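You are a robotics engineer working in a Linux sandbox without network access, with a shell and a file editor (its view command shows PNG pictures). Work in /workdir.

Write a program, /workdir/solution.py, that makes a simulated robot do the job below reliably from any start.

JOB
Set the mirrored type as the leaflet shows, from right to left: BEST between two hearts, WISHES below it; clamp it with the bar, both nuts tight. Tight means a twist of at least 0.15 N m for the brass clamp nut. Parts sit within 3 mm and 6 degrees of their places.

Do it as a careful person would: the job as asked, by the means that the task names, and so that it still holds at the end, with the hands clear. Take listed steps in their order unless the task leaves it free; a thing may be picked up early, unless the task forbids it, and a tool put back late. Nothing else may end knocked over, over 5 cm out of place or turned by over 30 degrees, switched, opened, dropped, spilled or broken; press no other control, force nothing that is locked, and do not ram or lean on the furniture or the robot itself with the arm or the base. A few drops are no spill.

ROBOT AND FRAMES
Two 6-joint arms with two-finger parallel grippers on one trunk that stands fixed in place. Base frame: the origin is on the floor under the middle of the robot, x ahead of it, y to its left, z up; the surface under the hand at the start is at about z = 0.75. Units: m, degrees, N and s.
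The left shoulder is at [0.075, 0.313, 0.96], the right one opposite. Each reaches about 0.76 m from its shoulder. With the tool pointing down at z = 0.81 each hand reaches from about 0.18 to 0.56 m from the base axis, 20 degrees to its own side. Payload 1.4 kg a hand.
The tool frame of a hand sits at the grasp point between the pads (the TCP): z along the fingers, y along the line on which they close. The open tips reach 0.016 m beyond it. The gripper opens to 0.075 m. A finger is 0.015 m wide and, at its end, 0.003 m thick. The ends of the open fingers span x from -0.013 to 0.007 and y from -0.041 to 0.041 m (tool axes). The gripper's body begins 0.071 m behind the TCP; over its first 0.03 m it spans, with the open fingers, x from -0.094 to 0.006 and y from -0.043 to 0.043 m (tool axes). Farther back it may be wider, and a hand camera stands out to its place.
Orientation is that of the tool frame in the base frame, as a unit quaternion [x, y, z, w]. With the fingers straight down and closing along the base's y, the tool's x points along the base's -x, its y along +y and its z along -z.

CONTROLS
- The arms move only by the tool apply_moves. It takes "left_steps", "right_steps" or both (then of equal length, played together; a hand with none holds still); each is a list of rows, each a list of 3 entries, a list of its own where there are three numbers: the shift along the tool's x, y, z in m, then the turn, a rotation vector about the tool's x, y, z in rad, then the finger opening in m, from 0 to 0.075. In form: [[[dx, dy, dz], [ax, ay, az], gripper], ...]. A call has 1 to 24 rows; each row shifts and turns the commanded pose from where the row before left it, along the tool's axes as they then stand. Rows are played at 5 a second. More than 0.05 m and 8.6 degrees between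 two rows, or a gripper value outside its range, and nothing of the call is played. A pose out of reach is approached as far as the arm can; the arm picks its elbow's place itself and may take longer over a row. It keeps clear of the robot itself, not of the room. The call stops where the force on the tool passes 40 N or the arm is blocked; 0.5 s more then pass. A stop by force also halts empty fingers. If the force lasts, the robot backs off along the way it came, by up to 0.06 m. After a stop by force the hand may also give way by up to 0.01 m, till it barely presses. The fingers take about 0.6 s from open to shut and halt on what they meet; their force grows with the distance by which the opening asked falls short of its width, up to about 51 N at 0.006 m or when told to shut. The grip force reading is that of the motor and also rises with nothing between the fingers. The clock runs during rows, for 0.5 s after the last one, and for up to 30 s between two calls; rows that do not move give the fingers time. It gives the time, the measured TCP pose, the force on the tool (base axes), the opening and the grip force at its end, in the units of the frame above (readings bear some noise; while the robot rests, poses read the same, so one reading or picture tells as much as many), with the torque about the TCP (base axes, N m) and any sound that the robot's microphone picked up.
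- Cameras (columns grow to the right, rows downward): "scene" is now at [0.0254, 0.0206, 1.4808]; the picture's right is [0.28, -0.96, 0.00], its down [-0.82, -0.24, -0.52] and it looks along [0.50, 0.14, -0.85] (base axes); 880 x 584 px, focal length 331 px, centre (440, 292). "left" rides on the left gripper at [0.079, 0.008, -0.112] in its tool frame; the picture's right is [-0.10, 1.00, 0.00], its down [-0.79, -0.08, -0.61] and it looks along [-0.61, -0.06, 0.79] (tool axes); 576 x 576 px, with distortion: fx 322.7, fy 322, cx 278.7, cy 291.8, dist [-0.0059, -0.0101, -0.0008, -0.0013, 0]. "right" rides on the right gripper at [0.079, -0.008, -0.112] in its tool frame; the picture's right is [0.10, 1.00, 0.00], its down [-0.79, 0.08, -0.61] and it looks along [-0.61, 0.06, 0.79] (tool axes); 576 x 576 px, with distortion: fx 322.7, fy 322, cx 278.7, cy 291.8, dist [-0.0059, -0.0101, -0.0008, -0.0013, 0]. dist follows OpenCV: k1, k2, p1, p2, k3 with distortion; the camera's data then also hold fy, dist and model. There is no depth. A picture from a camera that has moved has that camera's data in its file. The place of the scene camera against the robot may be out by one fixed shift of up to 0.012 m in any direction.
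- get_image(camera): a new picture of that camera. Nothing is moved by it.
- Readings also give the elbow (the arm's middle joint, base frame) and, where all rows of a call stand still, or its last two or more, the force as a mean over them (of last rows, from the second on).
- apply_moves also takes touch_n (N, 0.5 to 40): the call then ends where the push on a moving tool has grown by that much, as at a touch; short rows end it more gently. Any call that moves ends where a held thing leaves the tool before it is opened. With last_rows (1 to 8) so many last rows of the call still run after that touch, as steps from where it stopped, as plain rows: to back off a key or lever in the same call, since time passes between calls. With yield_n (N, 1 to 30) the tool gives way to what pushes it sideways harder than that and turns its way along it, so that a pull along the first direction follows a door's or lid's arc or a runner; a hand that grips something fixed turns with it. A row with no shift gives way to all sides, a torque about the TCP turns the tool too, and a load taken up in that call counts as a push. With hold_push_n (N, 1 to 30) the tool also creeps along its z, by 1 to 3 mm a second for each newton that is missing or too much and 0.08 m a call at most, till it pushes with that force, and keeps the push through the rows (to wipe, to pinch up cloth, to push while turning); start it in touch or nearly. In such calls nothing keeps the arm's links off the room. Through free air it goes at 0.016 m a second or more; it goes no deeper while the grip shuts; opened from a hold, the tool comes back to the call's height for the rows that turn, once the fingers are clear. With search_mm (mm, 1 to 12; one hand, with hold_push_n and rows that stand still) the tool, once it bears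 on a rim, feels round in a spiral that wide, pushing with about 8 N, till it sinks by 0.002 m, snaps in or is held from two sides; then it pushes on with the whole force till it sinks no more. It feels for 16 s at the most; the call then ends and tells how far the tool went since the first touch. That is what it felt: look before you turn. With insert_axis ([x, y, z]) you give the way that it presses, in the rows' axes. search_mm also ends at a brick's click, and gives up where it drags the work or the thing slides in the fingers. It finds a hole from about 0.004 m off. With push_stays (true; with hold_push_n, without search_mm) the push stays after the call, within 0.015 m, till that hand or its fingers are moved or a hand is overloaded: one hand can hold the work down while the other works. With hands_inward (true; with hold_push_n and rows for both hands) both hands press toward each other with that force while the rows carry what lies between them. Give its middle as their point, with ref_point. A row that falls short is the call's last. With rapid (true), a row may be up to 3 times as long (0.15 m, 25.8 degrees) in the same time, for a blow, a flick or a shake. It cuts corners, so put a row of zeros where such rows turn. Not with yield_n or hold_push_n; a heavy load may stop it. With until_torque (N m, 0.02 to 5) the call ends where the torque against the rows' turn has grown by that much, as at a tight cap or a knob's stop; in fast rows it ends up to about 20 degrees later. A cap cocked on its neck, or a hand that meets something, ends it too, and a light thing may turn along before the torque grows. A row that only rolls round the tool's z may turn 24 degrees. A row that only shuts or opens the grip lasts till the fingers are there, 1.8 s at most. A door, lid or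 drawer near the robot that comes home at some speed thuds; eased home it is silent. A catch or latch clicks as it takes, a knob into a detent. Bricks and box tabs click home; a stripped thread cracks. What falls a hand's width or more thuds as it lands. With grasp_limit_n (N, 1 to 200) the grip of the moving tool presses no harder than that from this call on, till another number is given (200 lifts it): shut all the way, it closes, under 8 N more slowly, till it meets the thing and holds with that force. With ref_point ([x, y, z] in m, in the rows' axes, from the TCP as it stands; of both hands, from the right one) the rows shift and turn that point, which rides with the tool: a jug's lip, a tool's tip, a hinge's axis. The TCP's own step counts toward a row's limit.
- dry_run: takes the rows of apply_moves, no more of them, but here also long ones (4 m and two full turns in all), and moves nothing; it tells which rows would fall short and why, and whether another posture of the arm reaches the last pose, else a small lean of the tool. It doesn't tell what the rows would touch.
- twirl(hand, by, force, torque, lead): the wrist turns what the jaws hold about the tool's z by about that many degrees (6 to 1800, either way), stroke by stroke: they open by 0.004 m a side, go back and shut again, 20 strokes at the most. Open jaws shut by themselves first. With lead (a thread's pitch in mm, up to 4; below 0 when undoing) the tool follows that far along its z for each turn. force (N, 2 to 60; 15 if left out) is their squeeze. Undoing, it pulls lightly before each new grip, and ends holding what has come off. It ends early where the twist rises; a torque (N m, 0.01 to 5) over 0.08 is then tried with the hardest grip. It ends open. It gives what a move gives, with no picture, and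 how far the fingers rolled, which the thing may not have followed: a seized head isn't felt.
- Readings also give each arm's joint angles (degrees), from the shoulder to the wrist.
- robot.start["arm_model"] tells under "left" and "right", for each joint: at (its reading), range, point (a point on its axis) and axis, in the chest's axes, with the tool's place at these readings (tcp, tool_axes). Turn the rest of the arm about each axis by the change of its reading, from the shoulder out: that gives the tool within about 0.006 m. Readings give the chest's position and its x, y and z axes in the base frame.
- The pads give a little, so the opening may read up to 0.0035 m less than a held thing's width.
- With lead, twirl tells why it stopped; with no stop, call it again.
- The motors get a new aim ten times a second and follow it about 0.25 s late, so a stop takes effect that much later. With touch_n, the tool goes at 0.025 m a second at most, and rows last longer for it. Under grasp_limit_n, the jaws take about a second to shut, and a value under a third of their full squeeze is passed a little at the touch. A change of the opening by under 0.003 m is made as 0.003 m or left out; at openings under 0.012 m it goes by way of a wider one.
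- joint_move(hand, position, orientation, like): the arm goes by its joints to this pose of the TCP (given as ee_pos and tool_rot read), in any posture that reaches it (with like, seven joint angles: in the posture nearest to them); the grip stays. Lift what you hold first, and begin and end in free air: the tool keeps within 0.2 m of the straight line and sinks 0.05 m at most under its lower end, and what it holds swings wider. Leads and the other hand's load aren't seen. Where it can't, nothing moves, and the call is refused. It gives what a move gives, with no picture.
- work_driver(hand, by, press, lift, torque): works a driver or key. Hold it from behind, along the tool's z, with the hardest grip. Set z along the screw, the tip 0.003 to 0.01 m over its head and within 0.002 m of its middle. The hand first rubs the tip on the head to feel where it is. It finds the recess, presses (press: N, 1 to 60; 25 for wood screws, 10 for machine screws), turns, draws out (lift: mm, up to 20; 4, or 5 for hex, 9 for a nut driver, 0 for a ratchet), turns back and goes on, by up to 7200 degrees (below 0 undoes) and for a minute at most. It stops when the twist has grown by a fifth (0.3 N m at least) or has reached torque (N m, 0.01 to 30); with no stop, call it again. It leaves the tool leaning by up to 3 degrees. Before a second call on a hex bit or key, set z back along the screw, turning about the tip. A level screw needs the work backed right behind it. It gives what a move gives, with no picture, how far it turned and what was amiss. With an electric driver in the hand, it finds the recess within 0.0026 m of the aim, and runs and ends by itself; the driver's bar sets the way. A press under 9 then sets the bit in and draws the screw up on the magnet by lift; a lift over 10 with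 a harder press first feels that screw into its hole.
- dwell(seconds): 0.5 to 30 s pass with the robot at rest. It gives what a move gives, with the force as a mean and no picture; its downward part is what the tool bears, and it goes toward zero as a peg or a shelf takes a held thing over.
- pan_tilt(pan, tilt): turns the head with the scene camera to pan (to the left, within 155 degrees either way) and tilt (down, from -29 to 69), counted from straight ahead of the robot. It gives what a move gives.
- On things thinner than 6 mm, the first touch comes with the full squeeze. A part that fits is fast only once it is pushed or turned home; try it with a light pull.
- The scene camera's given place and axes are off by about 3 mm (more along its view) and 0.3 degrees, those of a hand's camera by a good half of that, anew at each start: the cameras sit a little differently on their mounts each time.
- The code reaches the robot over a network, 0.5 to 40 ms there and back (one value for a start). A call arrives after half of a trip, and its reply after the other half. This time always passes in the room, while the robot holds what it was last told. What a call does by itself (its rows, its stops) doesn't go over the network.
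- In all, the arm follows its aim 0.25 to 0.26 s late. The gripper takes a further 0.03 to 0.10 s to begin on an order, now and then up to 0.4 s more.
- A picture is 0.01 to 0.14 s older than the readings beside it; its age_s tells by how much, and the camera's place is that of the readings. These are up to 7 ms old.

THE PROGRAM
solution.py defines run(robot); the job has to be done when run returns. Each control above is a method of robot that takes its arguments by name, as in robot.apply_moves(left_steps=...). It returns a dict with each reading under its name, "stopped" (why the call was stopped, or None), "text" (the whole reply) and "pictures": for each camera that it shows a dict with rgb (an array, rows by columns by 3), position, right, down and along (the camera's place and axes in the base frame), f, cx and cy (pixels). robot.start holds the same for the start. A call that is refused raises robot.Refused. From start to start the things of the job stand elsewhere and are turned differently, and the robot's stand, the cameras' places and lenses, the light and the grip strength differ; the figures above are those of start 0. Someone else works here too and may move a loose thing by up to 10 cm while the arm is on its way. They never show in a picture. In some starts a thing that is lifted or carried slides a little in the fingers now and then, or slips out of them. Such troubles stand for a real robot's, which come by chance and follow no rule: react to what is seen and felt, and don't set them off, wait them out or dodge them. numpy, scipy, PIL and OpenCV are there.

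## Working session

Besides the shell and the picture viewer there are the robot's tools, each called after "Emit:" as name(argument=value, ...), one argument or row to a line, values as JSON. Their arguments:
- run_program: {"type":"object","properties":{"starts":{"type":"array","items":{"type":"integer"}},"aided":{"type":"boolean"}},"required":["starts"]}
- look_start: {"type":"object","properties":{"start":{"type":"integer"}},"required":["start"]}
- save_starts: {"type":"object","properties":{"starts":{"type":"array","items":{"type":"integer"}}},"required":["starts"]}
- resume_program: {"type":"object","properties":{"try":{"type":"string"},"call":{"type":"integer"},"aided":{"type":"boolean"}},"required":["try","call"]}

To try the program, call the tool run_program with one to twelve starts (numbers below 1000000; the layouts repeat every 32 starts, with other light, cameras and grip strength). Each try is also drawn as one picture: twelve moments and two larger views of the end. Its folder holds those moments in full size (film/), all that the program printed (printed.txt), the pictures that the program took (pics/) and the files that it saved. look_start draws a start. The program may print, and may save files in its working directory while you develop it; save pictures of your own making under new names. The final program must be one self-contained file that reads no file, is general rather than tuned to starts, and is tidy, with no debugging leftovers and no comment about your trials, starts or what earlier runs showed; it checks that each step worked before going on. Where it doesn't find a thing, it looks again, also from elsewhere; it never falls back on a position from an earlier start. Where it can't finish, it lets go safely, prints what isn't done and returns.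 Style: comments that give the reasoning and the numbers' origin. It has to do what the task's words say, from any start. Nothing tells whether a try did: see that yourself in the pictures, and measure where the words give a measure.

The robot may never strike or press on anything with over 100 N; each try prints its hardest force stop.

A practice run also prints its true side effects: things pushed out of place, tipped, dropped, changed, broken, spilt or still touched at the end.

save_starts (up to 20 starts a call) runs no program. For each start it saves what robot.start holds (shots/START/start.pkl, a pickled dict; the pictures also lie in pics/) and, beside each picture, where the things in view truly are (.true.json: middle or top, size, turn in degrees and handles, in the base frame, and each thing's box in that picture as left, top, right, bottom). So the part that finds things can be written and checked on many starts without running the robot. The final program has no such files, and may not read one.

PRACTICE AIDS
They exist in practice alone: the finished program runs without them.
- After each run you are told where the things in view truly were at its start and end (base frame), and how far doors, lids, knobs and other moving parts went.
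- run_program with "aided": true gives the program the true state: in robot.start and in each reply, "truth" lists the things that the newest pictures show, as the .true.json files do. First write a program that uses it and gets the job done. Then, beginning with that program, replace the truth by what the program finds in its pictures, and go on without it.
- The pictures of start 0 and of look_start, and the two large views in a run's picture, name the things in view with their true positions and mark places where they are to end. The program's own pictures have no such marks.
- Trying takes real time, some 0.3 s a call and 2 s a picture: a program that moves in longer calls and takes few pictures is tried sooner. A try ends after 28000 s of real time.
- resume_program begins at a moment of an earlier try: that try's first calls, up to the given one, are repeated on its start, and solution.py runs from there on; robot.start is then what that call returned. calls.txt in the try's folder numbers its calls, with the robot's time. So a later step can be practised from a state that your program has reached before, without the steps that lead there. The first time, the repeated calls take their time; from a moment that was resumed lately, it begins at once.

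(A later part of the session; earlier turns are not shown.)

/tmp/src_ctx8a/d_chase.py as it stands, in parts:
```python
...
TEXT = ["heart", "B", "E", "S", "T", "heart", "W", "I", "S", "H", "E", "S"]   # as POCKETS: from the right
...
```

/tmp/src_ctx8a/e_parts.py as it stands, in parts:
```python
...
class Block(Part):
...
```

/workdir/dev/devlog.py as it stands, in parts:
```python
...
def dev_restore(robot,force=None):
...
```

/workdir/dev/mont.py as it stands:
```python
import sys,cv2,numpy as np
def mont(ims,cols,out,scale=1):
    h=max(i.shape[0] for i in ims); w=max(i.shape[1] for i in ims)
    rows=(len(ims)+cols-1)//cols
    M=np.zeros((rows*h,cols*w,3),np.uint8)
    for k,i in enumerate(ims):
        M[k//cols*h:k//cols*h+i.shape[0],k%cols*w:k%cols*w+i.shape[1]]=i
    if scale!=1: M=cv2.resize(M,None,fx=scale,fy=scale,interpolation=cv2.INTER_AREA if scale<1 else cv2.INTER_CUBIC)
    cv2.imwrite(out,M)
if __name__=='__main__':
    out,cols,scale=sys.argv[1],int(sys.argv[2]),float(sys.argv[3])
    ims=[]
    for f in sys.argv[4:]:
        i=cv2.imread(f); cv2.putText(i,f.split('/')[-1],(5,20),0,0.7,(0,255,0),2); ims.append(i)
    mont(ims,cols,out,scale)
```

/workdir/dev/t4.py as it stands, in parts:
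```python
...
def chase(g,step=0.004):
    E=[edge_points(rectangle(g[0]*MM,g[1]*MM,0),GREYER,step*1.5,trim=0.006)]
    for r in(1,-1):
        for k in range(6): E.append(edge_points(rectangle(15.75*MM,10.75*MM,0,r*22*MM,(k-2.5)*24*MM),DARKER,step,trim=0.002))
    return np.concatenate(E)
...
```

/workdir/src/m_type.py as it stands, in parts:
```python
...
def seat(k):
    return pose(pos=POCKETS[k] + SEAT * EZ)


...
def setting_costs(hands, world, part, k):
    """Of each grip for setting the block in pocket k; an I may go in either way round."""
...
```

```bash
cd /workdir && head -70 runs/029_start18/dev.txt; ls runs/029_start18; cat dev/devlog.py dev/x_main.py
```

```text
   bar 0.83 [97.76 91.84 -0.01] [ 0.  1. -0.] [-0.  0.  1.]
   found [('nut', '0.77', [0, -275]), ('S block', '0.70', [-164, -210]), ('F block', '0.73', [34, 179]), ('E block', '0.62', [-80, 222]), ('B block', '0.70', [3, -191]), ('N block', '0.64', [-25, 179]), ('A block', '0.73', [36, 292]), ('nut', '0.69', [77, -271]), ('I block', '0.64', [-112, -245]), ('S block', '0.69', [-55, -301]), ('S block', '0.56', [-44, 321]), ('block', '0.68', [-3, 362]), ('block', '0.58', [60, -360]), ('H block', '0.64', [-56, -190]), ('T block', '0.68', [93, 297]), ('E block', '0.72', [-88, 148]), ('heart block', '0.64', [-53, 273])]
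CHECKPOINT survey t=84.1
## heart block left cost 2.88 at [-53. 273.   3.] up [0. 0. 1.] z [ 0. -0. -1.] w 20.0 ('stop', array([-180.,    0.]), array([0., 0., 1.])) t=84
   reached [-0.69  0.23 -2.3 ]
   took 0.78 [-0.12  0.84  1.21] 0.0 0.019
   put heart block 0.70 [-1.63  2.92  0.2 ] 0.0
## heart block right cost 1.88 at [-182.    3.   -6.] up [0. 0. 1.] z [ 0.34  0.   -0.94] w 22.0 home t=113
   reached [ 0.83  0.77 -1.21]
   took 0.78 [-3.37  0.88  1.35] 0.1 0.0209
   chase [ 0.88 -2.83 -0.1 ] 0.89 485 2
   hover 0.70 [-0.16  1.24 -0.36]
   above  [ 5.8 -4.6  4.5] rot [-12.   -9.1   0.6] ('err', [-0.2, 1.9, 1.1], ([3, 1, 15], 15, -90.0))
   land   [ 5.9 -3.9 -4.2] rot [-12.   -9.1   0.7] ('err', [-0.3, 1.1, 0.8], ([3, 1, 6], 15, -90.0))
   corner [-3.7  1.8 -5.7] rot [-11.3  -7.6   0.9] ('err', [3.8, -2.4, 1.7], ([-2, 3, 5], 14, -91.0))
   press  [-1.8  0.  -7. ] rot [ 0.   0.4 -0.2] ('err', [1.8, 0.0, 1.6], ([0, 0, 0], 1, -91.0))
   chase [-0.5  -1.47 -0.47] 0.88 426 1
   verdict -8.0 [ 0.14 -0.91 -1.96] 0.9 0.73
   chase [ 0.24 -0.87  0.29] 0.88 530 1
   misses 0:0.0
   SET 0 [('heart', [0, 0, 0], 0, -90.0)]
CHECKPOINT fill0 t=143.6
## B block right cost 2.94 at [   3. -191.    3.] up [ 0. -0.  1.] z [-0.64 -0.   -0.77] w 22.0 home t=143
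   reached [0.45 0.64 0.33]
   took 0.80 [-3.36  0.9  -0.81] 0.1 0.0213
   chase [-2.28  2.06 -0.03] 0.80 480 1
   hover 0.78 [-0.46 -1.14 -0.7 ]
   above  [ 5.6 -4.4  5. ] rot [-11.8  -9.3   1.2] ('err', [-0.0, 0.6, 0.6], ([3, 0, 15], 15, -90.0))
   land   [ 5.1 -3.2 -3.8] rot [-12.   -9.2   1.3] ('err', [0.4, -0.6, 0.4], ([3, 0, 6], 15, -90.0))
   corner [-3.7  3.7 -4.6] rot [-10.7  -8.    1. ] ('err', [4.0, -4.1, 0.6], ([-2, 3, 5], 14, -90.0))
   press  [-1.7 -0.5 -5.2] rot [-0.1  0.4 -0. ] ('err', [1.5, 0.5, -0.2], ([0, 0, 0], 0, -90.0))
   chase [-2.49 -0.36 -0.3 ] 0.78 313 1
   verdict -4.6 [0.36 0.63 0.08] 0.7 0.71
   chase [-2.5   1.33  0.88] 0.96 514 1
   misses 1:0.5
   SET 1 [('b', [0, 0, 0], 0, -89.0)]
CHECKPOINT fill1 t=172.9
   FAIL: the E block is out of reach
   found [('E block', '0.67', [-95, 239])]
   FAIL: the E block is out of reach
   found [('block', '0.67', [-90, 148])]
   FAIL: the E block is out of reach
   found [('block', '0.56', [-95, 239]), ('block', '0.61', [52, 85])]
   FAIL: the block is out of reach
   found [('block', '0.62', [-3, 362])]
   FAIL: the block is out of reach
   found [('heart block', '0.68', [56, -360])]
   FAIL: the block is out of reach
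   found [('block', '0.48', [-90, 148])]
   FAIL: the block is out of reach
   found [('block', '0.56', [-96, 239])]
   FAIL: the block is out of reach
   found []
   FAIL: the block is out of reach
   chase [ 0.11  0.27 -0.07] 0.98 631 1
   chase [-0.51 -0.52 -0.11] 0.96 502 1
   chase [-0.04 -0.08  0.22] 0.85 500 1
   misses 0:0.5 1:0.0
   found []
   found [('block', '0.45', [-3, 363])]
   FAIL: the block is out of reach
   found [('block', '0.41', [-89, 149])]
   FAIL: the block is out of reach
   found [('E block', '0.48', [-95, 238])]
   FAIL: the E block is out of reach
   found [('block', '0.29', [-95, 239])]
   FAIL: the block is out of reach
   found [('block', '0.37', [-3, 361])]
   found []
   found []
C.pkl
calls.txt
cp_fill0.pkl
cp_fill1.pkl
cp_survey.pkl
dev.txt
film
film.png
moves.pkl
pics
printed.txt
solution.py
views.pkl
import pickle, builtins
_LOG=[];_JOB=[]
_TXT=open('dev.txt','w',buffering=1)
def dbg(*a):
    with np.printoptions(precision=2,suppress=True,linewidth=200): print(*a,file=_TXT)
_look=Hand.look
_vinit=View.__init__;_RGB=[None]
def _vi(self,p,*a): _vinit(self,p,*a);_RGB[0]=np.asarray(p['rgb'])
View.__init__=_vi
def _logged_look(self,*a,**k):
    v=_look(self,*a,**k)
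    v.index=len(_LOG)
    rec=dict(hand=self.name,camera=v.camera.copy(),tool=v.tool.copy(),given=v.given,q=v.q,gap=self.opening,errors=self.errors.copy(),mount=self.mount,focal=v.focal,centre=v.centre,dist=v.dist,tag=getattr(self,'tag',''),clock=self.reply['clock'],truth=self.reply.get('truth'))
    if _JOB: rec['parts']=[(type(p).__name__,p.pose.copy(),p.glyph) for p in _JOB[0].world.parts]+([(type(self.part).__name__,v.tool@inv(self.grip),self.part.glyph)] if self.part is not None else [])
    if _JOB: rec['seen']=_JOB[0].world.seen
    rec['grip']=self.grip if self.part is not None else None;rec['width']=self.width
    _LOG.append(None)
    rec['png']=cv2.imencode('.png',_RGB[0][:400,:,::-1],[cv2.IMWRITE_PNG_COMPRESSION,1])[1]
    with open('views.pkl','ab') as f: pickle.dump(rec,f)
    rec.pop('png')
    return v
Hand.look=_logged_look
import os
def dev_job(robot):
    job=Job(robot);H,C=dev_setup(robot,{h.name:h for h in job.hands});job.world=World(C);_JOB.append(job)
    return job
def dev_setup(robot,H=None):
    """calibration cached per start"""
    key='/workdir/dev/cache/%s.pkl'%'_'.join('%.4f'%x for x in list(robot.start['pictures']['left']['position'])+list(robot.start['pictures']['scene']['position']))
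    H=H or {n:Hand(robot,n) for n in HANDS}
    for h in H.values(): h.play(h.swing(h.q,h.joints(h.parking)[0]));h.parked=True
    if os.path.exists(key):
        C,st=pickle.load(open(key,'rb'))
        for n in HANDS: H[n].errors,H[n].samples=st[n];H[n].margin=TRAVEL_MARGIN
    else:
        C=find_chase(robot)
        for h in H.values(): h.tag='calib'; calibrate(h,World(C)); h.park(World(C)); h.tag=''; dbg(h.name,len(h.samples),np.degrees(h.errors[:6]),h.errors[6:9]*1000,np.degrees(h.errors[9:12]),h.errors[12:15]*1000)
        pickle.dump((C,{n:(H[n].errors,H[n].samples) for n in HANDS}),open('cache_'+os.path.basename(key),'wb'))
    pickle.dump(dict(C=C),open('C.pkl','wb'))
    return H,C
_play=Hand.play
def _logged_play(self,*a,**k):
    r=_play(self,*a,**k)
    with open('moves.pkl','ab') as f: pickle.dump(dict(hand=self.name,q=self.q,cmd=inverse(self.name,self.command)[0],F=self.reply[self.name+'_ft_force'],M=self.reply[self.name+'_ft_torque'],stopped=self.reply["stopped"],tag=getattr(self,'tag',''),clock=self.reply['clock'],gap=self.opening),f)
    return r
Hand.play=_logged_play

CH=np.array([(.455,.04),(.505,.04),(.505,-.01),(.505,-.11),(.505,.09),(.455,.09),(.555,-.06)])
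def true_chase(C): return np.append(CH[np.argmin(np.linalg.norm(CH-C[:2,3],axis=1))],CHASE_Z)
def truth_of(hand,C,k,reach=.015):
    P=true_chase(C)+POCKETS[k]+[0,0,.009]
    tr=[t for t in hand.reply.get('truth') or [] if 'block' in t['name'] and 'centre' in t and np.linalg.norm(np.array(t['centre'])-P)<reach]
    return [(t['name'].split()[-3],((np.array(t['centre'])-P)*1000).round().astype(int).tolist(),t['tilt'],t['yaw']) for t in tr]
def note(hand,tag,chase,k):
    rel=inv(chase)@hand.pose@inv(hand.grip)
    tr=[t for t in truth_of(hand,chase,k,.04) if np.linalg.norm(np.array(t[1])-(rel[:3,3]-seat(k)[:3,3])*1000)<9]
    dbg('   '+tag.ljust(6),((apply(rel,CORNER)-POCKETS[k]-CORNER*[1,1,0])*1000).round(1),'rot',np.degrees(rotvec(rel[:3,:3])).round(1),*[('err',(np.array(t[1])-(rel[:3,3]-seat(k)[:3,3])*1000).round(1).tolist(),t[1:]) for t in tr])

import types
def truth(hand,word):
    c=true_chase(_JOB[0].world.chase)
    return [(((np.array(t['centre'])-c)*1000).round().astype(int).tolist(),t['tilt'],t['yaw']) for t in hand.reply.get('truth') or [] if word in t['name'] and 'centre' in t]

def checkpoint(job,name):
    st=dict(hands=[{k:v for k,v in h.__dict__.items() if k not in('robot','blank','part','reply')}|dict(part=None if h.part is None else (type(h.part).__name__,h.part.__dict__)) for h in job.hands],
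            parts=[(type(p).__name__,p.__dict__) for p in job.world.parts],searches=job.searches,name=name,C=job.world.chase,seen=job.world.seen,clock=max(h.reply['clock'] for h in job.hands),
            start={'pictures':{h.name:dict(f=h.blank.focal[0],fy=h.blank.focal[1],cx=h.blank.centre[0]+.5,cy=h.blank.centre[1]+.5,dist=h.blank.dist,right=h.blank.given[:3,0],down=h.blank.given[:3,1],along=h.blank.given[:3,2],position=h.blank.given[:3,3]) for h in job.hands},
                   **{h.name+'_ee_pos':h.blank.tool[:3,3] for h in job.hands},**{h.name+'_tool_rot':Rotation.from_matrix(h.blank.tool[:3,:3]).as_quat() for h in job.hands}})
    pickle.dump(st,open('cp_%s.pkl'%name,'wb'));dbg('CHECKPOINT',name,'t=%.1f'%st['clock'])
def dev_restore(robot,force=None):
    import glob
    best=None
    for f in sorted(glob.glob('/workdir/runs/*/cp_*.pkl')):
        st=pickle.load(open(f,'rb'))
        if abs(st['clock']-robot.start['clock'])<.3 and all(np.linalg.norm(h['command'][:3,3]-robot.start[h['name']+'_ee_pos'])<.02 for h in st['hands']): best=st;dbg('restored',f)
    st=pickle.load(open(force,'rb')) if force else best
    for p in st['start']['pictures'].values(): p.setdefault('rgb',np.zeros((576,576,3),np.uint8))
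    job=Job(types.SimpleNamespace(start=st['start']));job.robot=robot
    def mk(kind,d):
        p=globals()[kind](None);p.__dict__.update(d);return p
    W=job.world=World(st['C']);W.seen=st['seen'];W.parts=[mk(*p) for p in st['parts']]
    pickle.dump(dict(C=st['C']),open('C.pkl','wb'))
    for h,d in zip(job.hands,st['hands']):
        h.__dict__.update(d);h.robot=robot;h.reply=robot.start;h.part=None if d['part'] is None else mk(*d['part'])
        if not h.parked: job.busy=h
    job.searches=st.get('searches',1);job.stage=st.get('name')
    _JOB.append(job);return job
import traceback
def _prepare(self):
    H,C=dev_setup(self.robot,{h.name:h for h in self.hands});self.world=World(C);_JOB.append(self)
Job.prepare=_prepare
def _with_cp(name,label):
    f=getattr(Job,name)
    def g(self,*a):
        r=f(self,*a)
        if r is not False: checkpoint(self,label+''.join(str(x) for x in a))
        return r
    setattr(Job,name,g)
for _n,_l in (('survey','survey'),('set_type','type'),('lay_bar','bar'),('screw','screw')): _with_cp(_n,_l)
_run=run
_print=print
def run(robot):
    global print
    print=lambda *a,**k: _print(*a,**k) if k else (_print(*a),_print('>>',*a,file=_TXT))
    try:
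        if robot.start['clock']>1:
            job=dev_restore(robot);st=job.stage
            try:
                if st.startswith(('survey','fill')): job.set_type()
                if st.startswith(('survey','fill','type')): job.lay_bar()
                job.tighten();print('DONE')
            except Failure as e: print('GAVE UP',e)
            job.finish()
        else: _run(robot)
    except Exception: dbg(traceback.format_exc());raise
```

```bash
cd /workdir && cat dev/t56.py; cat dev/t35.py | head -30; cat src/g_hand.py
```

```text
from lib import *
import lib,types
from t35 import offline_hands
lib.dbg=print
for run in ['014_start'+a for a in sys.argv[1:]] or SURVEYS:
    R,C,TR=dataset(run);V=[mkview(r) for r in R];W=World(C);hands=offline_hands(run)
    W.parts.append(Bar(C@bar_between(np.array([.096,.12,0]),np.array([.096,-.12,0]))))
    sp=desk_grid(C,(-.23,.16),(-.39,.39));l=apply(inv(C),sp);sp=sp[~((l[:,0]>.11)&(l[:,1]>.15))]
    t0=time.time();f=discover(V,W,sp);out=[];t1=time.time()
    false=[(p.name,round(p.merit,2)) for p in f if min(np.linalg.norm(t['p']-p.pose[:3,3]) for t in TR)>.008]
    missed=[t['short'] for t in TR if min(np.linalg.norm(t['p']-p.pose[:3,3]) for p in f)>.008]
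    for p in W.parts:
        if isinstance(p,Block) and p.glyph is None:
            t=min(TR,key=lambda t:np.linalg.norm(t['p']-p.pose[:3,3]));p.glyph=t['short'].upper() if len(t['short'])==1 else t['short']
    job=Job.__new__(Job);job.world=W;job.hands=hands
    def bring(parts,homing,direct):
        m=plan(hands,W,parts[0],homing(parts[0]),direct);out.append('fetch%s%.1f'%(parts[0].glyph,m.cost));
        if m.stopover is not None: parts[0].pose=m.stopover
        else: parts[0].merit=0
    job.bring=bring
    while not job.fetch(): pass
    n=0
    for k in range(12):
        s=''
        for _ in range(5):
            c=[p for p in W.parts if p.glyph==TEXT[k] and not p.home];n+=len(c)
            if not c: s+='none';break
            m,p=min(((plan(hands,W,p,setting_costs(hands,W,p,k)),p) for p in c),key=lambda m:m[0].cost)
            if not np.isfinite(m.cost): s+='INF';W.parts.remove(p);break
            s+='%s%.1f'%(m.hand.name[0],m.cost)+('F' if abs(m.width-.0298)<1e-5 else '')
            if m.stopover is None: p.pose=C@seat(k);p.home=True;p.pocket=k;s+='(%d)'%np.degrees(np.arcsin(obliqueness(m.hand,C@cornered(k,INSIDE,0,(12,9))@m.grip)));break
            p.pose=m.stopover
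        out.append(s)
    print(run,C[:2,3],len(f),'false',false,'missed',missed,'%.1fs %.2fs'%(t1-t0,(time.time()-t1)/n),' '.join(out),flush=True)
from lib import *
import types
def offline_hands(run):
    R=load_views(run);s=int(run.split('start')[1])%32
    st=pickle.load(open(f'/workdir/shots/{s}/start.pkl','rb'));rb=types.SimpleNamespace(start=st);hs=[Hand(rb,n) for n in HANDS]
    for h in hs: h.errors=[r for r in R if r['hand']==h.name][-1]['errors']
    return hs
if __name__=='__main__':
  for run in ['014_start'+a for a in sys.argv[1:]] or SURVEYS:
    R,C,TR=dataset(run);V=[mkview(r) for r in R];W=World(C);hands=offline_hands(run)
    W.behind+=placed(C,[box((84,-122,-20),(108,122,8))])
    sp=desk_grid(C,(-.23,.16),(-.39,.39));l=apply(inv(C),sp);sp=sp[~((l[:,0]>.11)&(l[:,1]>.15))]
    discover(V,W,sp);out=[];t0=time.time();n=0
    for p in W.parts:
        if isinstance(p,Block) and p.glyph is None:
            t=min(TR,key=lambda t:np.linalg.norm(t['p']-p.pose[:3,3]));p.glyph=t['short'].upper() if len(t['short'])==1 else t['short'];out.append('?'+p.glyph)
    for k in range(12):
        s=''
        for _ in range(5):
            c=[p for p in W.parts if p.glyph==TEXT[k] and not p.home];n+=len(c)
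            if not c: s+='none';break
            m,p=min(((plan(hands,W,p,setting_costs(hands,W,p,k)),p) for p in c),key=lambda m:m[0].cost)
            if not np.isfinite(m.cost): s+='INF';W.parts.remove(p);break
            s+='%s%.1f'%(m.hand.name[0],m.cost)
            if m.stopover is None: p.pose=C@seat(k);p.home=True;s+='(%d)'%np.degrees(np.arcsin((p.pose@m.grip)[2,0]));break
            p.pose=m.stopover
        out.append(s)
    print(run,C[:2,3],'%.2fs'%((time.time()-t0)/n),' '.join(out))
# ---------------------------------------------------------------- one arm with its hand and camera

OPEN = 0.075
ROW_SHIFT, ROW_TURN = 0.045, 8.0      # a little under what a row may hold
CALL_ROWS = 24
BODY_ROW = 385                        # from here down a hand's camera shows the gripper's body
TRAVEL_MARGIN = 0.012                 # a moving arm lags and cuts corners by about a centimetre
FIRST_JOINT_LAG = np.radians(0.12)    # how far it stops short, from its readings
JOINT_SPRINGS = np.array([80, 80, 80, 10, 10, 10.0])      # N m a radian: force readings over the joints' lag
# dry_run refuses poses in which the hand's outermost points come nearer to the chest than this.
CHEST_FRONT, CHEST_HALF = 0.14, 0.40
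BULK = np.array([(104, 0, -128), (92, 0, -105), (-94, 45, -55), (-94, -45, -55), (-44, 45, -130), (-44, -45, -130),
                 (-80, 0, -195), (-8, 0, -195)]) * MM


def nudge(x):
    return pose(rotation(x[3:6]), x[:3])


def hide_hand(view, gap, levels=((17, 0, -12), (-12, -22, -36, -62))):
    for side, part in itertools.product((-1, 1), levels):
        view.hide(apply(view.tool, finger_points(gap, side, part)), 4)


class Hand:
    """Takes and gives true poses. The readings differ from these by the joints' offsets and a
    shift of the arm's base, which are fitted to pictures of the chase."""

    # Expected sizes: offsets of the six joints, the base's shift and turn, the camera's on its mount.
    ERROR_SIGMA = np.concatenate([np.radians([0.8, 0.8, 0.8, 4, 4, 4]), loose(15, 0.7), loose(1.2, 0.2)])

    def __init__(self, robot, name):
        self.robot, self.name = robot, name
        self.side = 1.0 if name == "left" else -1.0
        self.reply = robot.start
        self.command = read_pose(robot.start, name)
        self.blank = View(robot.start["pictures"][name], BODY_ROW)      # for its lens and what the hand hides
        self.blank.tool = self.command
        hide_hand(self.blank, OPEN)
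        self.mount = inv(self.command) @ self.blank.given
        self.errors = np.zeros(18)
        self.samples = []
        self.gap = OPEN
        self.margin = 0.05
        self.bias = np.zeros(6)       # shift and turn of the command that bring the tool to its aim
        self.part = self.grip = None  # what the hand holds, and the tool's pose in that part's frame
        self.width = 0.0              # of that part between the fingers
        self.parking, self.parked = pose(tool_down(-20 * self.side), [0.27, 0.44 * self.side, 0.93]), False

    # ---- true poses and readings

    def base(self, errors):
        origin = pose(pos=ARM_BASE[self.name])
        return origin @ nudge(errors[6:12]) @ inv(origin)

    def true_pose(self, q, errors=None):
        errors = self.errors if errors is None else errors
        return self.base(errors) @ forward(self.name, q + errors[:6])

    def joints(self, T):
        """The readings that put the tool at true poses (..., 4, 4), and the room to the arm's limits."""
        q, room = inverse(self.name, inv(self.base(self.errors)) @ T)
        q = q - self.errors[:6]
        return q, np.minimum(room, np.degrees(np.minimum(q - JOINT_LOW, JOINT_HIGH - q).min(-1)))

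    def room(self, T):
        """Also to the robot's own body, for which 3 mm count as a degree."""
        points = BULK @ np.swapaxes(T[..., :3, :3], -1, -2) + T[..., None, :3, 3]
        ahead = np.maximum(points[..., 0] - CHEST_FRONT, np.abs(points[..., 1]) - CHEST_HALF).min(-1)
        return np.minimum(self.joints(T)[1], ahead / (3 * MM))

    @property
    def q(self):
        return inverse(self.name, read_pose(self.reply, self.name))[0]

    @property
    def pose(self):
        return self.true_pose(self.q)

    @property
    def aim(self):
        """The true pose that is commanded."""
        return self.true_pose(inverse(self.name, self.command)[0])

    @property
    def camera_in_tool(self):
        return self.mount @ nudge(self.errors[12:])

    @property
    def opening(self):
        return self.reply[self.name + "_finger_gap"]

    @property
    def holding(self):
        return self.part is not None and abs(self.opening - self.width) < 5 * MM

    def look(self):
        view = View(self.robot.get_image(camera=self.name)["pictures"][self.name], BODY_ROW)
        view.q = inverse(self.name, view.given @ inv(self.mount))[0]
        view.tool = self.true_pose(view.q)
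        view.camera = view.tool @ self.camera_in_tool
        hide_hand(view, self.opening)
        return view

    def learn(self, view, seen, chase):
        """Refits the errors, given that the chase showed at the pose seen in this view."""
        self.samples.append((view.q, inv(view.camera) @ seen))

        def misses(errors):
            mount, out = self.mount @ nudge(errors[12:]), []
            for q, local in self.samples:
                off = inv(chase) @ self.true_pose(q, errors) @ mount @ local
                # The joints' play leaves about 1 mm and 0.25 degrees that no fixed error explains.
                out.append(np.concatenate([off[:3, 3] / MM, cv2.Rodrigues(off[:3, :3])[0].ravel() / np.radians(0.25)]))
            return np.array(out)

        for _ in range(3):
            miss = misses(self.errors)
            jacobian = np.stack([(misses(self.errors + 1e-5 * d) - miss).ravel() / 1e-5 for d in np.eye(18)], 1)
            weight = np.repeat(1 / (1 + (miss ** 2).mean(1) / 4), 6) if len(miss) > 3 else np.ones(miss.size)
            self.errors = self.errors - np.linalg.solve(
                (jacobian.T * weight) @ jacobian + np.diag(self.ERROR_SIGMA ** -2),
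                (jacobian.T * weight) @ miss.ravel() + self.errors / self.ERROR_SIGMA ** 2)

    # ---- moving

    def line(self, start, end, shift=ROW_SHIFT, turn=ROW_TURN):
        """The joints' readings along a straight way, one set a row."""
        count = int(max(1, np.ceil(distance(start, end) / shift), np.ceil(angle(start, end) / turn)))
        return list(self.joints(np.array([between(start, end, (k + 1) / count) for k in range(count)]))[0])

    def swing(self, a, b):
        """Rows in which each joint turns evenly from readings a to b, which never leaves the reach."""
        poses = [forward(self.name, a + (b - a) * k / 8) for k in range(9)]
        steps = list(zip(poses, poses[1:]))
        count = max(8 * max(max(distance(*s) / ROW_SHIFT, angle(*s) / ROW_TURN) for s in steps),
                    np.degrees(np.abs(b - a)[:4]).max() / ROW_TURN)
        count = int(np.ceil(count - 1e-3))
        return [a + (b - a) * (k + 1) / count for k in range(count)]

    def play(self, path, gap=None):
        """Plays joint readings as rows; a plain number among them is a row that only sets the opening.
        A stop is a failure."""
        self.gap, self.parked = self.gap if gap is None else gap, False
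        steps, last = [], self.command
        for item in path if len(path) else [self.gap]:
            if np.isscalar(item):
                self.gap = item
                steps.append((None, item))
                continue
            T = forward(self.name, item)
            count = int(max(1, np.ceil(distance(last, T) / 0.049), np.ceil(angle(last, T) / 8.4)))
            steps += [(between(last, T, (k + 1) / count), self.gap) for k in range(count)]
            last = T
        for first in range(0, len(steps), CALL_ROWS):
            rows, command = [], self.command
            for T, opening in steps[first:first + CALL_ROWS]:
                # Rows are rounded here, so that the command that is kept is the one that is played.
                step = np.eye(4) if T is None else inv(command) @ T
                shift, turn = step[:3, 3].round(4), rotvec(step[:3, :3]).round(3)
                rows.append([shift.tolist(), turn.tolist(), float(opening)])
                command = command @ pose(rotation(turn), shift)
            self.reply = self.robot.apply_moves(**{self.name + "_steps": rows})
            self.command = command
            if self.reply["stopped"] or "out of reach" in self.reply["text"]:
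                why = self.reply["stopped"] or "a pose was out of its reach"
                dbg('   STOP', why, self.reply[self.name + '_ft_torque'])
                self.resync()
                # A part that has just been let go may still be reported as leaving the fingers.
                if "left the tool" in why and self.part is None and self.gap > 0:
                    ahead = [q for q in path if not np.isscalar(q)]
                    return self.play(ahead[np.argmin([np.abs(q - self.q).max() for q in ahead]):] if ahead else [])
                raise Failure(f"the {self.name} hand was stopped: {why}")

    def resync(self):
        """After a stop of either arm the robot's command isn't known; this sets it to where the tool is."""
        self.command = read_pose(self.reply, self.name)
        try:
            self.reply = self.robot.joint_move(hand=self.name, position=list(self.reply[self.name + "_ee_pos"]),
                                               orientation=list(self.reply[self.name + "_tool_rot"]),
                                               like=list(self.reply[self.name + "_joint angles"]))
        except self.robot.Refused:
            pass

    def go(self, T, gap=None, shift=ROW_SHIFT):
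        self.play(self.line(self.aim, T, shift), gap)

    def biased(self, T):
        return pose(rotation(self.bias[3:]) @ T[:3, :3], T[:3, 3] + self.bias[:3])

    def steer(self, T, gap=None, shift=0.01, by_way_of=()):
        """Goes to T in free air and learns the bias of the command. Weight and friction leave the
        tool up to a centimetre off, by much the same in steps of one direction. Returns how far
        over T the tool has come to rest."""
        stops = [self.aim] + [self.biased(stop) for stop in (*by_way_of, T)]
        path = [q for a, b in zip(stops, stops[1:]) for q in self.line(a, b, shift)]
        if by_way_of:
            path.insert(0, gap)
        else:      # the first joint hardly moves on the way down, so it is led by its friction's angle
            path[-1][0] += FIRST_JOINT_LAG * np.tanh((self.joints(T)[0][0] - self.q[0]) / np.radians(0.1))
        self.play(path, gap)
        now = self.pose
        self.bias = self.bias + 0.7 * np.concatenate([T[:3, 3] - now[:3, 3], rotvec(T[:3, :3] @ now[:3, :3].T)])
        return now[2, 3] - T[2, 3]

    def bearing(self, T, point, force):
        """The command with which the tool stays at T while it presses with this force at this point."""
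        q = self.joints(self.biased(T))[0]
        frames = joint_frames(self.name, q + self.errors[:6])
        torques = [(frame[:3, :3] @ axis) @ np.cross(point - frame[:3, 3], force) for frame, axis in zip(frames, JOINT_AXES)]
        return q + torques / JOINT_SPRINGS

    def raised(self, T, by, ahead):
        """Higher up and farther ahead, but drawn in toward the shoulder as far as the reach asks for."""
        inward = unit((ARM_BASE[self.name] - T[:3, 3]) * [1, 1, 0])
        ahead = np.clip(ahead - T[0, 3], 0, 0.1)
        options = np.array([shifted(T, by * (EZ + pull * inward) + ahead * EX) for pull in (0.0, 0.2, 0.5, 1.0)])
        return options[np.argmax(np.minimum(self.room(options), 8))]

    def route(self, T, world, gap):
        """The lowest way to T that keeps the margin, or else the one that comes nearest to it."""
        start, best = self.aim, (-np.inf, None)
        carried = None if self.part is None else apply(inv(self.grip), self.part.hull)
        low = min(start[2, 3], T[2, 3])
        for rise, ahead in itertools.product((0.0, 0.025, 0.05, 0.08, 0.12), (0.0, 0.36)):
            ends = [self.raised(end, max(0.0, rise - 0.7 * (end[2, 3] - low)), ahead) for end in (start, T)]
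            stops = self.joints(np.array([start] + ends + [T]))[0]
            fine = np.concatenate([np.linspace(a, b, 2 + int(np.degrees(np.abs(b - a) * [3, 3, 3, 2, 2, 1]).max() / 5))
                                   for a, b in zip(stops, stops[1:])])
            tools = np.array([self.true_pose(q) for q in fine])
            spare = world.clearance(tools, gap, carried=carried, limit=self.margin + 0.01)
            # Near its ends the way can't have more room than the ends themselves.
            steps = [np.linalg.norm(tools[:, :3, 3] - end[:3, 3], axis=1) for end in (start, T)]
            wanted = np.minimum(self.margin, np.minimum(spare[0] + 0.2 * steps[0], spare[-1] + 0.2 * steps[1]) - 2 * MM)
            room = self.room(np.concatenate([tools, ends]))
            merit = min(0.0, (spare - wanted).min(), (room.min() - min(4, room[0] - 0.5, self.room(T) - 0.5)) * MM)
            if merit > best[0]:
                best = merit, [q for a, b in zip(stops, stops[1:]) for q in self.swing(a, b)]
            if best[0] == 0:
                break
        if best[0] < -0.6 * self.margin:
            raise Failure(f"there is no free way for the {self.name} hand")
        return best[1]

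    def travel(self, T, world, gap=None):
        wide = self.opening if self.part is not None else max(self.gap, self.gap if gap is None else gap)
        self.bias = np.zeros(6)
        self.play(self.route(T, world, wide), gap)

    def park(self, world):
        if not self.parked:
            self.travel(self.parking, world)
            self.parked = True

    def viewpoint(self, target, R, away, lead=25.0):
        """The tool pose at which the camera sees the target from that far, lead degrees off the
        fingers' line; about 25 puts it in the free part of the picture, above the fingertips."""
        sight = R @ np.array([-np.sin(np.radians(lead)), 0.0, np.cos(np.radians(lead))])
        return pose(R, target - away * sight - R @ self.mount[:3, 3])
```

```bash
cd /workdir && cat src/a_geometry.py src/b_shapes.py src/f_world.py
```

```text
import collections
import copy
import itertools

import cv2
import numpy as np
from scipy.spatial.transform import Rotation

MM = 0.001
EX, EY, EZ = np.eye(3)
HANDS = ("left", "right")


class Failure(Exception):
    """A step didn't work."""


# ---------------------------------------------------------------- poses (4 x 4 matrices)

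def pose(rot=None, pos=None):
    out = np.eye(4)
    if rot is not None:
        out[:3, :3] = rot
    if pos is not None:
        out[:3, 3] = pos
    return out


def inv(T):
    return pose(T[:3, :3].T, -T[:3, :3].T @ T[:3, 3])


def rotation(vector):
    return cv2.Rodrigues(np.asarray(vector, float))[0]


def rotvec(R):
    return Rotation.from_matrix(R).as_rotvec()


def about(axis, degrees):
    return rotation(np.asarray(axis, float) * np.radians(degrees))


def apply(T, points):
    return np.asarray(points) @ T[:3, :3].T + T[:3, 3]


def shifted(T, by):
    return pose(T[:3, :3], T[:3, 3] + by)


def unit(v):
    return v / (np.linalg.norm(v, axis=-1, keepdims=True) + 1e-12)


def distance(a, b):
    """Between two poses' origins."""
    return float(np.linalg.norm(a[:3, 3] - b[:3, 3]))


def angle(a, b):
    """Between two poses' orientations, in degrees."""
    return float(np.degrees(np.arccos(np.clip((np.trace(a[:3, :3].T @ b[:3, :3]) - 1) / 2, -1, 1))))


def heading(v):
    return float(np.degrees(np.arctan2(v[1], v[0])))


def wrap(degrees):
    return (degrees + 180.0) % 360.0 - 180.0


def tool_down(yaw, pitch=0.0, roll=0.0):
    """Fingers down and the camera on the robot's side, then turned by yaw about the vertical.
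    pitch turns about the closing line (above 0 the camera comes down), roll tips that line."""
    return about(EZ, yaw) @ about(EX, roll) @ about(EY, -pitch) @ np.diag([-1.0, 1.0, -1.0])


# ---------------------------------------------------------------- the arm
# Link lengths and ranges are those of robot.start["arm_model"]. The joints are counted so that
# both arms share one formula: 1 and 6 about +z, 2 to 4 about +y, 5 about +x.

ARM_BASE = {"left": np.array([0.06, 0.3, 0.96]), "right": np.array([0.06, -0.3, 0.96])}
SHOULDER_OUT, UPPER_ARM, FOREARM, WRIST_LINK = 0.02, 0.264, np.array([0.245, 0.06]), 0.074
WRIST_IN_TOOL = np.array([-0.044, 0.0, -0.1663])
JOINT_LOW = np.radians([-145, -88, 2, -88, -88, -118])
JOINT_HIGH = np.radians([145, 118, 156, 88, 88, 118])      # the elbow less, as the hand would meet the arm
JOINT_AXES = np.array([EZ, EY, EY, EY, EX, EZ])
JOINT_ZERO = np.radians([0, 0, 90, 90, 0, 0])
LINKS = np.array([[0, 0, 0], [SHOULDER_OUT, 0, 0], [0, 0, UPPER_ARM], [FOREARM[0], 0, FOREARM[1]],
                  [0, 0, -WRIST_LINK], [0, 0, 0]])
FLANGE = pose(np.diag([-1.0, 1.0, -1.0]), [WRIST_IN_TOOL[0], 0.0, WRIST_IN_TOOL[2]])


def joint_frames(hand, q):
    T = pose(pos=ARM_BASE[hand])
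    frames = []
    for link, axis, turn in zip(LINKS, JOINT_AXES, q - JOINT_ZERO):
        T = T @ pose(rotation(axis * turn), link)
        frames.append(T)
    return frames


def forward(hand, q):
    return joint_frames(hand, q)[-1] @ FLANGE


def inverse(hand, T):
    """Joint angles (elbow up) for tool poses of shape (..., 4, 4), and the room that is left in
    degrees to the nearest joint's end or to the stretched arm; below 0 is out of reach."""
    R = T[..., :3, :3]
    wrist = T[..., :3, 3] + R @ WRIST_IN_TOOL - ARM_BASE[hand]
    q1 = np.arctan2(wrist[..., 1], wrist[..., 0])
    out = np.stack([np.cos(q1), np.sin(q1), 0 * q1], -1)
    side = np.stack([-np.sin(q1), np.cos(q1), 0 * q1], -1)
    z = R[..., 2]
    q5 = np.arcsin(np.clip((z * side).sum(-1), -1, 1))
    slope = np.arctan2(-(z * out).sum(-1), -z[..., 2])
    axis5 = out * np.cos(slope)[..., None] - EZ * np.sin(slope)[..., None]
    q6 = np.arctan2(-(R[..., 1] * axis5).sum(-1), -(R[..., 0] * axis5).sum(-1))
    r = np.hypot(wrist[..., 0], wrist[..., 1]) + WRIST_LINK * np.sin(slope) - SHOULDER_OUT
    h = wrist[..., 2] + WRIST_LINK * np.cos(slope)
    fore, span = np.hypot(*FOREARM), np.hypot(r, h)
    cosine = (span ** 2 - UPPER_ARM ** 2 - fore ** 2) / (2 * UPPER_ARM * fore)
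    bend = np.arccos(np.clip(cosine, -1, 1))
    q2 = np.arctan2(r, h) - np.arctan2(fore * np.sin(bend), UPPER_ARM + fore * np.cos(bend))
    q3 = bend + np.arctan2(FOREARM[1], FOREARM[0])
    q = np.stack([q1, q2, q3, slope + np.pi - q2 - q3, q5, q6], -1)
    room = np.degrees(np.minimum(q - JOINT_LOW, JOINT_HIGH - q).min(-1))
    # A nearly stretched arm is ill-conditioned: 1 mm of spare span counts as 1 degree of room.
    return q, np.minimum(room, (UPPER_ARM + fore - span) / MM)


def read_pose(reply, hand):
    return pose(Rotation.from_quat(reply[hand + "_tool_rot"]).as_matrix(), reply[hand + "_ee_pos"])


def between(a, b, share):
    """The pose that lies this share of the way from a to b."""
    turn = rotvec(a[:3, :3].T @ b[:3, :3])
    return pose(a[:3, :3] @ rotation(turn * share), a[:3, 3] + share * (b[:3, 3] - a[:3, 3]))
# ---------------------------------------------------------------- solid shapes
# A box is a pose and three half sizes.

def box(low, high, unit_length=MM):
    low, high = np.array(low) * unit_length, np.array(high) * unit_length
    return pose(pos=(low + high) / 2), np.abs(high - low) / 2


def placed(T, boxes):
    return [(T @ frame, half) for frame, half in boxes]


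SIGNS = np.array(list(itertools.product((-1, 1), repeat=3)))


def corners(boxes):
    return np.concatenate([apply(frame, SIGNS * half) for frame, half in boxes])


def gaps(points, boxes, limit=0.03):
    """Each point's distance from the nearest box, below 0 inside one, and no more than limit."""
    flat = points.reshape(-1, 3)
    out = np.full(len(flat), limit)
    x, y, z = np.ascontiguousarray(flat.T)
    for frame, half in boxes:
        middle, span = frame[:3, 3], np.abs(frame[:3, :3]) @ half + limit
        near = np.flatnonzero((np.abs(y - middle[1]) < span[1]) & (z < middle[2] + span[2]))
        near = near[np.abs(x[near] - middle[0]) < span[0]]
        if len(near):
            beyond = np.abs((flat[near] - middle) @ frame[:3, :3]) - half
            gap = np.linalg.norm(np.maximum(beyond, 0), axis=1) + np.minimum(beyond.max(1), 0)
            out[near] = np.minimum(out[near], gap)
    return out.reshape(points.shape[:-1])


def in_sight(points, eye, boxes):
    """Which points an eye, or eyes of shape (n, 1, 3), see past the boxes. Points on a box's
    surface count as outside it."""
    seen = True
    for frame, half in boxes:
        start, way = apply(inv(frame), points), (eye - points) @ frame[:3, :3] + 1e-9
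        a, b = (0.1 * MM - half - start) / way, (half - 0.1 * MM - start) / way
        low, high = np.minimum(a, b), np.maximum(a, b)
        enter = np.maximum(np.maximum(low[..., 0], low[..., 1]), low[..., 2])
        leave = np.minimum(np.minimum(high[..., 0], high[..., 1]), high[..., 2])
        seen = seen & ((enter > leave) | (leave < 0) | (enter > 1))
    return seen


# A finger as the other hand's camera shows it, in mm and tool axes: at each z, how far it reaches
# back along x and how thick it is. Its front edge is straight, at x = 7.
FINGER = np.array([[-62, -90, 25], [-50, -90, 24], [-36, -70, 18], [-22, -45, 12], [-12, -34, 7], [0, -21, 5], [17, -4, 2.5]])
FINGER_FRONT = 7


def finger_points(gap, side, levels):
    points = []
    for z in levels:
        back, thick = (np.interp(z, FINGER[:, 0], FINGER[:, k]) for k in (1, 2))
        for x in np.linspace(back, FINGER_FRONT, int((FINGER_FRONT - back) / (7 if z > -20 else 14)) + 2):
            points += [[x * MM, side * (gap / 2 + y * MM), z * MM] for y in (0, thick)]
    return np.array(points)


def gripper_points(gap):
    """Points on the outside of the hand, and for each the distance that it should keep."""
    fingers = np.concatenate([finger_points(gap, side, (17, 11, 4, -4, -12, -22, -36, -50)) for side in (-1, 1)])
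    body = [(x, y, z) for x in np.linspace(-94, 7, 5) for y in (-45, -15, 15, 45) for z in (-55, -85)]
    wrist = [(-44 + 36 * np.cos(a), 36 * np.sin(a), z) for a in np.arange(8) * np.pi / 4 for z in (-130, -195)]
    camera = [(x, y, z) for x, z in ((92, -105), (74, -108), (104, -128), (45, -112)) for y in (-20, 0, 20)]
    points = np.concatenate([fingers, np.array(body + wrist + camera) * MM])
    # The tips are steered by sight; farther up, an error of 2 degrees in the hand's lean adds to that.
    return points, np.minimum(1.5 * MM + 0.035 * np.linalg.norm(points - [0, 0, 0.017], axis=1), 6 * MM)
# ---------------------------------------------------------------- what stands on the desk

class World:
    """The parts, and the fixed things as they were measured from the chase's top, in mm."""

    def __init__(self, chase):
        self.chase, self.parts = chase, []
        self.seen = chase      # as a hand's camera last showed it; the loose board may creep a little
        self.unseen = []       # where parts may lie that aren't known yet
        self.doubts = []       # where a part was thought to be that a close look didn't bear out
        desk, board, studs = ((z - CHASE_Z) / MM for z in (DESK_Z, BOARD_Z, STUD_TOP_Z))
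        self.ground = placed(chase, [box((-600, -900, -200), (600, 900, desk)), box((-65, -330, -200), (125, 330, board))])
        self.studs = placed(chase, [box((-3, y - 3, 0), (3, y + 3, studs)) for y in (-STUD_Y / MM, STUD_Y / MM)])
        self.frame = placed(chase, [box((-53, -133, -50), (53, 133, 0))])      # the chase in its brackets
        # Behind the board: the leaflet, which leans back by 28 degrees, a box, an organiser and pens.
        leaflet = placed(pose(about(EY, 28), [0.135, 0, desk * MM]), [box((0, 172, -50), (100, 600, 305))])
        self.behind = placed(chase, leaflet + [box((225, -70, -50), (500, 172, 70)), box((178, -240, -50), (500, -140, 85)),
                                               box((205, -700, -50), (500, -70, 150))])
        self.rests = placed(chase, [box((78, y - 5, board), (114, y + 5, -4)) for y in (-60, 60)])
        # What shows edges in a picture without being a loose part: solid things, and the outlines of
        # the board and of the desk's front, and the board's label.
        self.scenery = (self.studs + self.rests + placed(chase, [box((-54, -134, board), (54, 134, 0)),
                                                                 box((-61, 248, board), (-46, 325, board))]))
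        outlines = [rectangle(0.095, 0.33, z * MM, 0.03) for z in (board, desk)] + [rectangle(0.3, 0.9, desk * MM, 0.045)]
        self.lines = [apply(chase, np.linspace(a, b, 30)) for outline in outlines for a, b in zip(outline, np.roll(outline, 1, 0))]

    @property
    def type(self):
        """The blocks that are set, by pocket."""
        return {part.pocket: part for part in self.parts if isinstance(part, Block) and part.home}

    @property
    def type_boxes(self):
        return [one for k in self.type for one in placed(self.seen @ seat(k), Block.shape)]

    def floor(self, points):
        """The height of what lies under each point."""
        local = apply(inv(self.chase), points)[..., :2]

        def within(middle, half):
            return (np.abs(local - middle[:2]) < half).all(-1)

        on_type = np.any([within(POCKETS[k], 0.012) for k in self.type] + [within(EZ, 0)], 0)
        return np.select([on_type, within(EZ, CHASE_HALF), within(0.03 * EX, (0.095, 0.33))], [TYPE_TOP_Z, CHASE_Z, BOARD_Z], DESK_Z)

    def boxes(self, but=()):
        return (self.ground + self.studs + self.rests + self.frame + self.behind + self.unseen
                + [one for part in self.parts if part not in but for one in part.boxes])

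    def clearance(self, tools, gap, but=(), carried=None, limit=0.03):
        """For each of the tool poses (n, 4, 4), the least distance that the hand has to spare.
        carried are further points in tool axes."""
        points, keep = gripper_points(gap)
        if carried is not None:
            points, keep = np.concatenate([points, carried]), np.append(keep, np.full(len(carried), 2 * MM))
        spread = points @ tools[:, :3, :3].transpose(0, 2, 1) + tools[:, None, :3, 3]
        return (gaps(spread, self.boxes(but), limit) - keep).min(1)
```

```bash
cd /workdir/dev && cat lib.py | head -40; cat > t80.py <<'EOF'
from lib import *
import lib,types
lib.dbg=print
exec(open('devlog.py').read().split('def dev_restore')[1].join(['def dev_restore','']).replace("pickle.dump(dict(C=st['C']),open('C.pkl','wb'))","pass"))
_JOB=[]
def load(cp):
    st=pickle.load(open(cp,'rb'))
    return dev_restore(types.SimpleNamespace(start={'clock':-5}),force=cp)
if __name__=='__main__':
    job=load('/workdir/runs/029_start18/cp_fill1.pkl');W=job.world;H=job.hands
    print(W.chase[:3,3],[np.degrees(h.errors[:6]).round(1) for h in H])
    for k in range(2,12):
        p=Block(np.eye(4));p.glyph=TEXT[k]
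        c=setting_costs(H,W,p,k)
        print(k,TEXT[k],[ (np.isfinite(c[h]).sum(), round(c[h].min(),2)) for h in range(2)])
        p.pose=W.chase@seat(k);p.home=True;p.pocket=k;W.parts.append(p)
EOF
python3 t80.py
```

```text
import glob as _g
for _f in sorted(_g.glob('/workdir/src/*.py')): exec(compile(open(_f).read(),_f,'exec'))
import pickle,json,sys,time,glob,os
from mont import mont
np.set_printoptions(precision=2,suppress=True,linewidth=170)
def load_views(run):
    out=[]
    with open(glob.glob(f'/workdir/runs/{run}/views.pkl')[0],'rb') as f:
        while True:
            try: out.append(pickle.load(f))
            except EOFError: return out
def mkview(r):
    g=r['given']
    rgb=cv2.imdecode(r['png'],1)[...,::-1].copy()
    v=View(dict(rgb=rgb,f=r['focal'][0],fy=r['focal'][1],cx=r['centre'][0]+.5,cy=r['centre'][1]+.5,dist=r['dist'],right=g[:3,0],down=g[:3,1],along=g[:3,2],position=g[:3,3]),BODY_ROW);v.camera=r['camera'];v.rgb=rgb[:400]
    v.tool=r['tool'];v.q=r['q'];v.rec=r
    hide_hand(v,r['gap'])
    return v
def canvas(v,s=2): return cv2.resize(v.rgb[...,::-1],None,fx=s,fy=s,interpolation=cv2.INTER_CUBIC)
def dots(im,v,P,col=(0,255,0),s=2,r=1):
    for p in v.project(P).reshape(-1,2): cv2.circle(im,tuple(np.rint((p+.5)*s-.5).astype(int).tolist()),r,col,-1) if r else im.__setitem__(tuple(np.clip(np.rint((p[::-1]+.5)*s-.5).astype(int),0,np.array(im.shape[:2])-1)),col)
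    return im
def load_all(path):
    out=[]
    with open(path,'rb') as f:
        while True:
            try: out.append(pickle.load(f))
            except EOFError: return out
CH=np.array([(.455,.04),(.505,.04),(.505,-.01),(.505,-.11),(.505,.09),(.455,.09),(.555,-.06)])
def dataset(run):
    R=load_views(run);C=pickle.load(open(f'/workdir/runs/{run}/C.pkl','rb'))['C']
    off=np.append(C[:2,3]-CH[np.argmin(np.linalg.norm(CH-C[:2,3],axis=1))],0)
    T={}
    s=int(run.split('start')[1])%32
    ts=[t for c in ('scene','left','right') for t in json.load(open(f'/workdir/shots/{s}/pics/000_{c}.true.json'))['things']]+[t for r in R for t in r['truth'] or []]
    for t in ts:
        if 'size' in t and ('block' in t['name'] or 'nut' in t['name']):
            t=dict(t);t['p']=np.array(t['centre'])+off;t['short']=t['name'].replace(' type block','').replace('letter ','').replace('brass clamp ','')
            if not any(u['name']==t['name'] and np.linalg.norm(u['p']-t['p'])<.004 for u in T.values()): T[len(T)]=t
    return [r for r in R if r['tag']=='survey'],C,list(T.values())
[ 0.56 -0.07  0.77] [array([ 0. ,  0.4,  0.3, -0.3, -0.6, -0.1]), array([-0. ,  0.4,  0.2,  0. ,  1.8,  2.3])]
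2 E [(np.int64(0), np.float64(inf)), (np.int64(0), np.float64(inf))]
3 S [(np.int64(0), np.float64(inf)), (np.int64(0), np.float64(inf))]
4 T [(np.int64(0), np.float64(inf)), (np.int64(0), np.float64(inf))]
5 heart [(np.int64(0), np.float64(inf)), (np.int64(0), np.float64(inf))]
6 W [(np.int64(0), np.float64(inf)), (np.int64(79), np.float64(0.25))]
7 I [(np.int64(0), np.float64(inf)), (np.int64(26), np.float64(0.27))]
8 S [(np.int64(0), np.float64(inf)), (np.int64(12), np.float64(0.45))]
9 H [(np.int64(0), np.float64(inf)), (np.int64(7), np.float64(0.45))]
10 E [(np.int64(0), np.float64(inf)), (np.int64(7), np.float64(0.72))]
11 S [(np.int64(7), np.float64(1.68)), (np.int64(0), np.float64(inf))]
```

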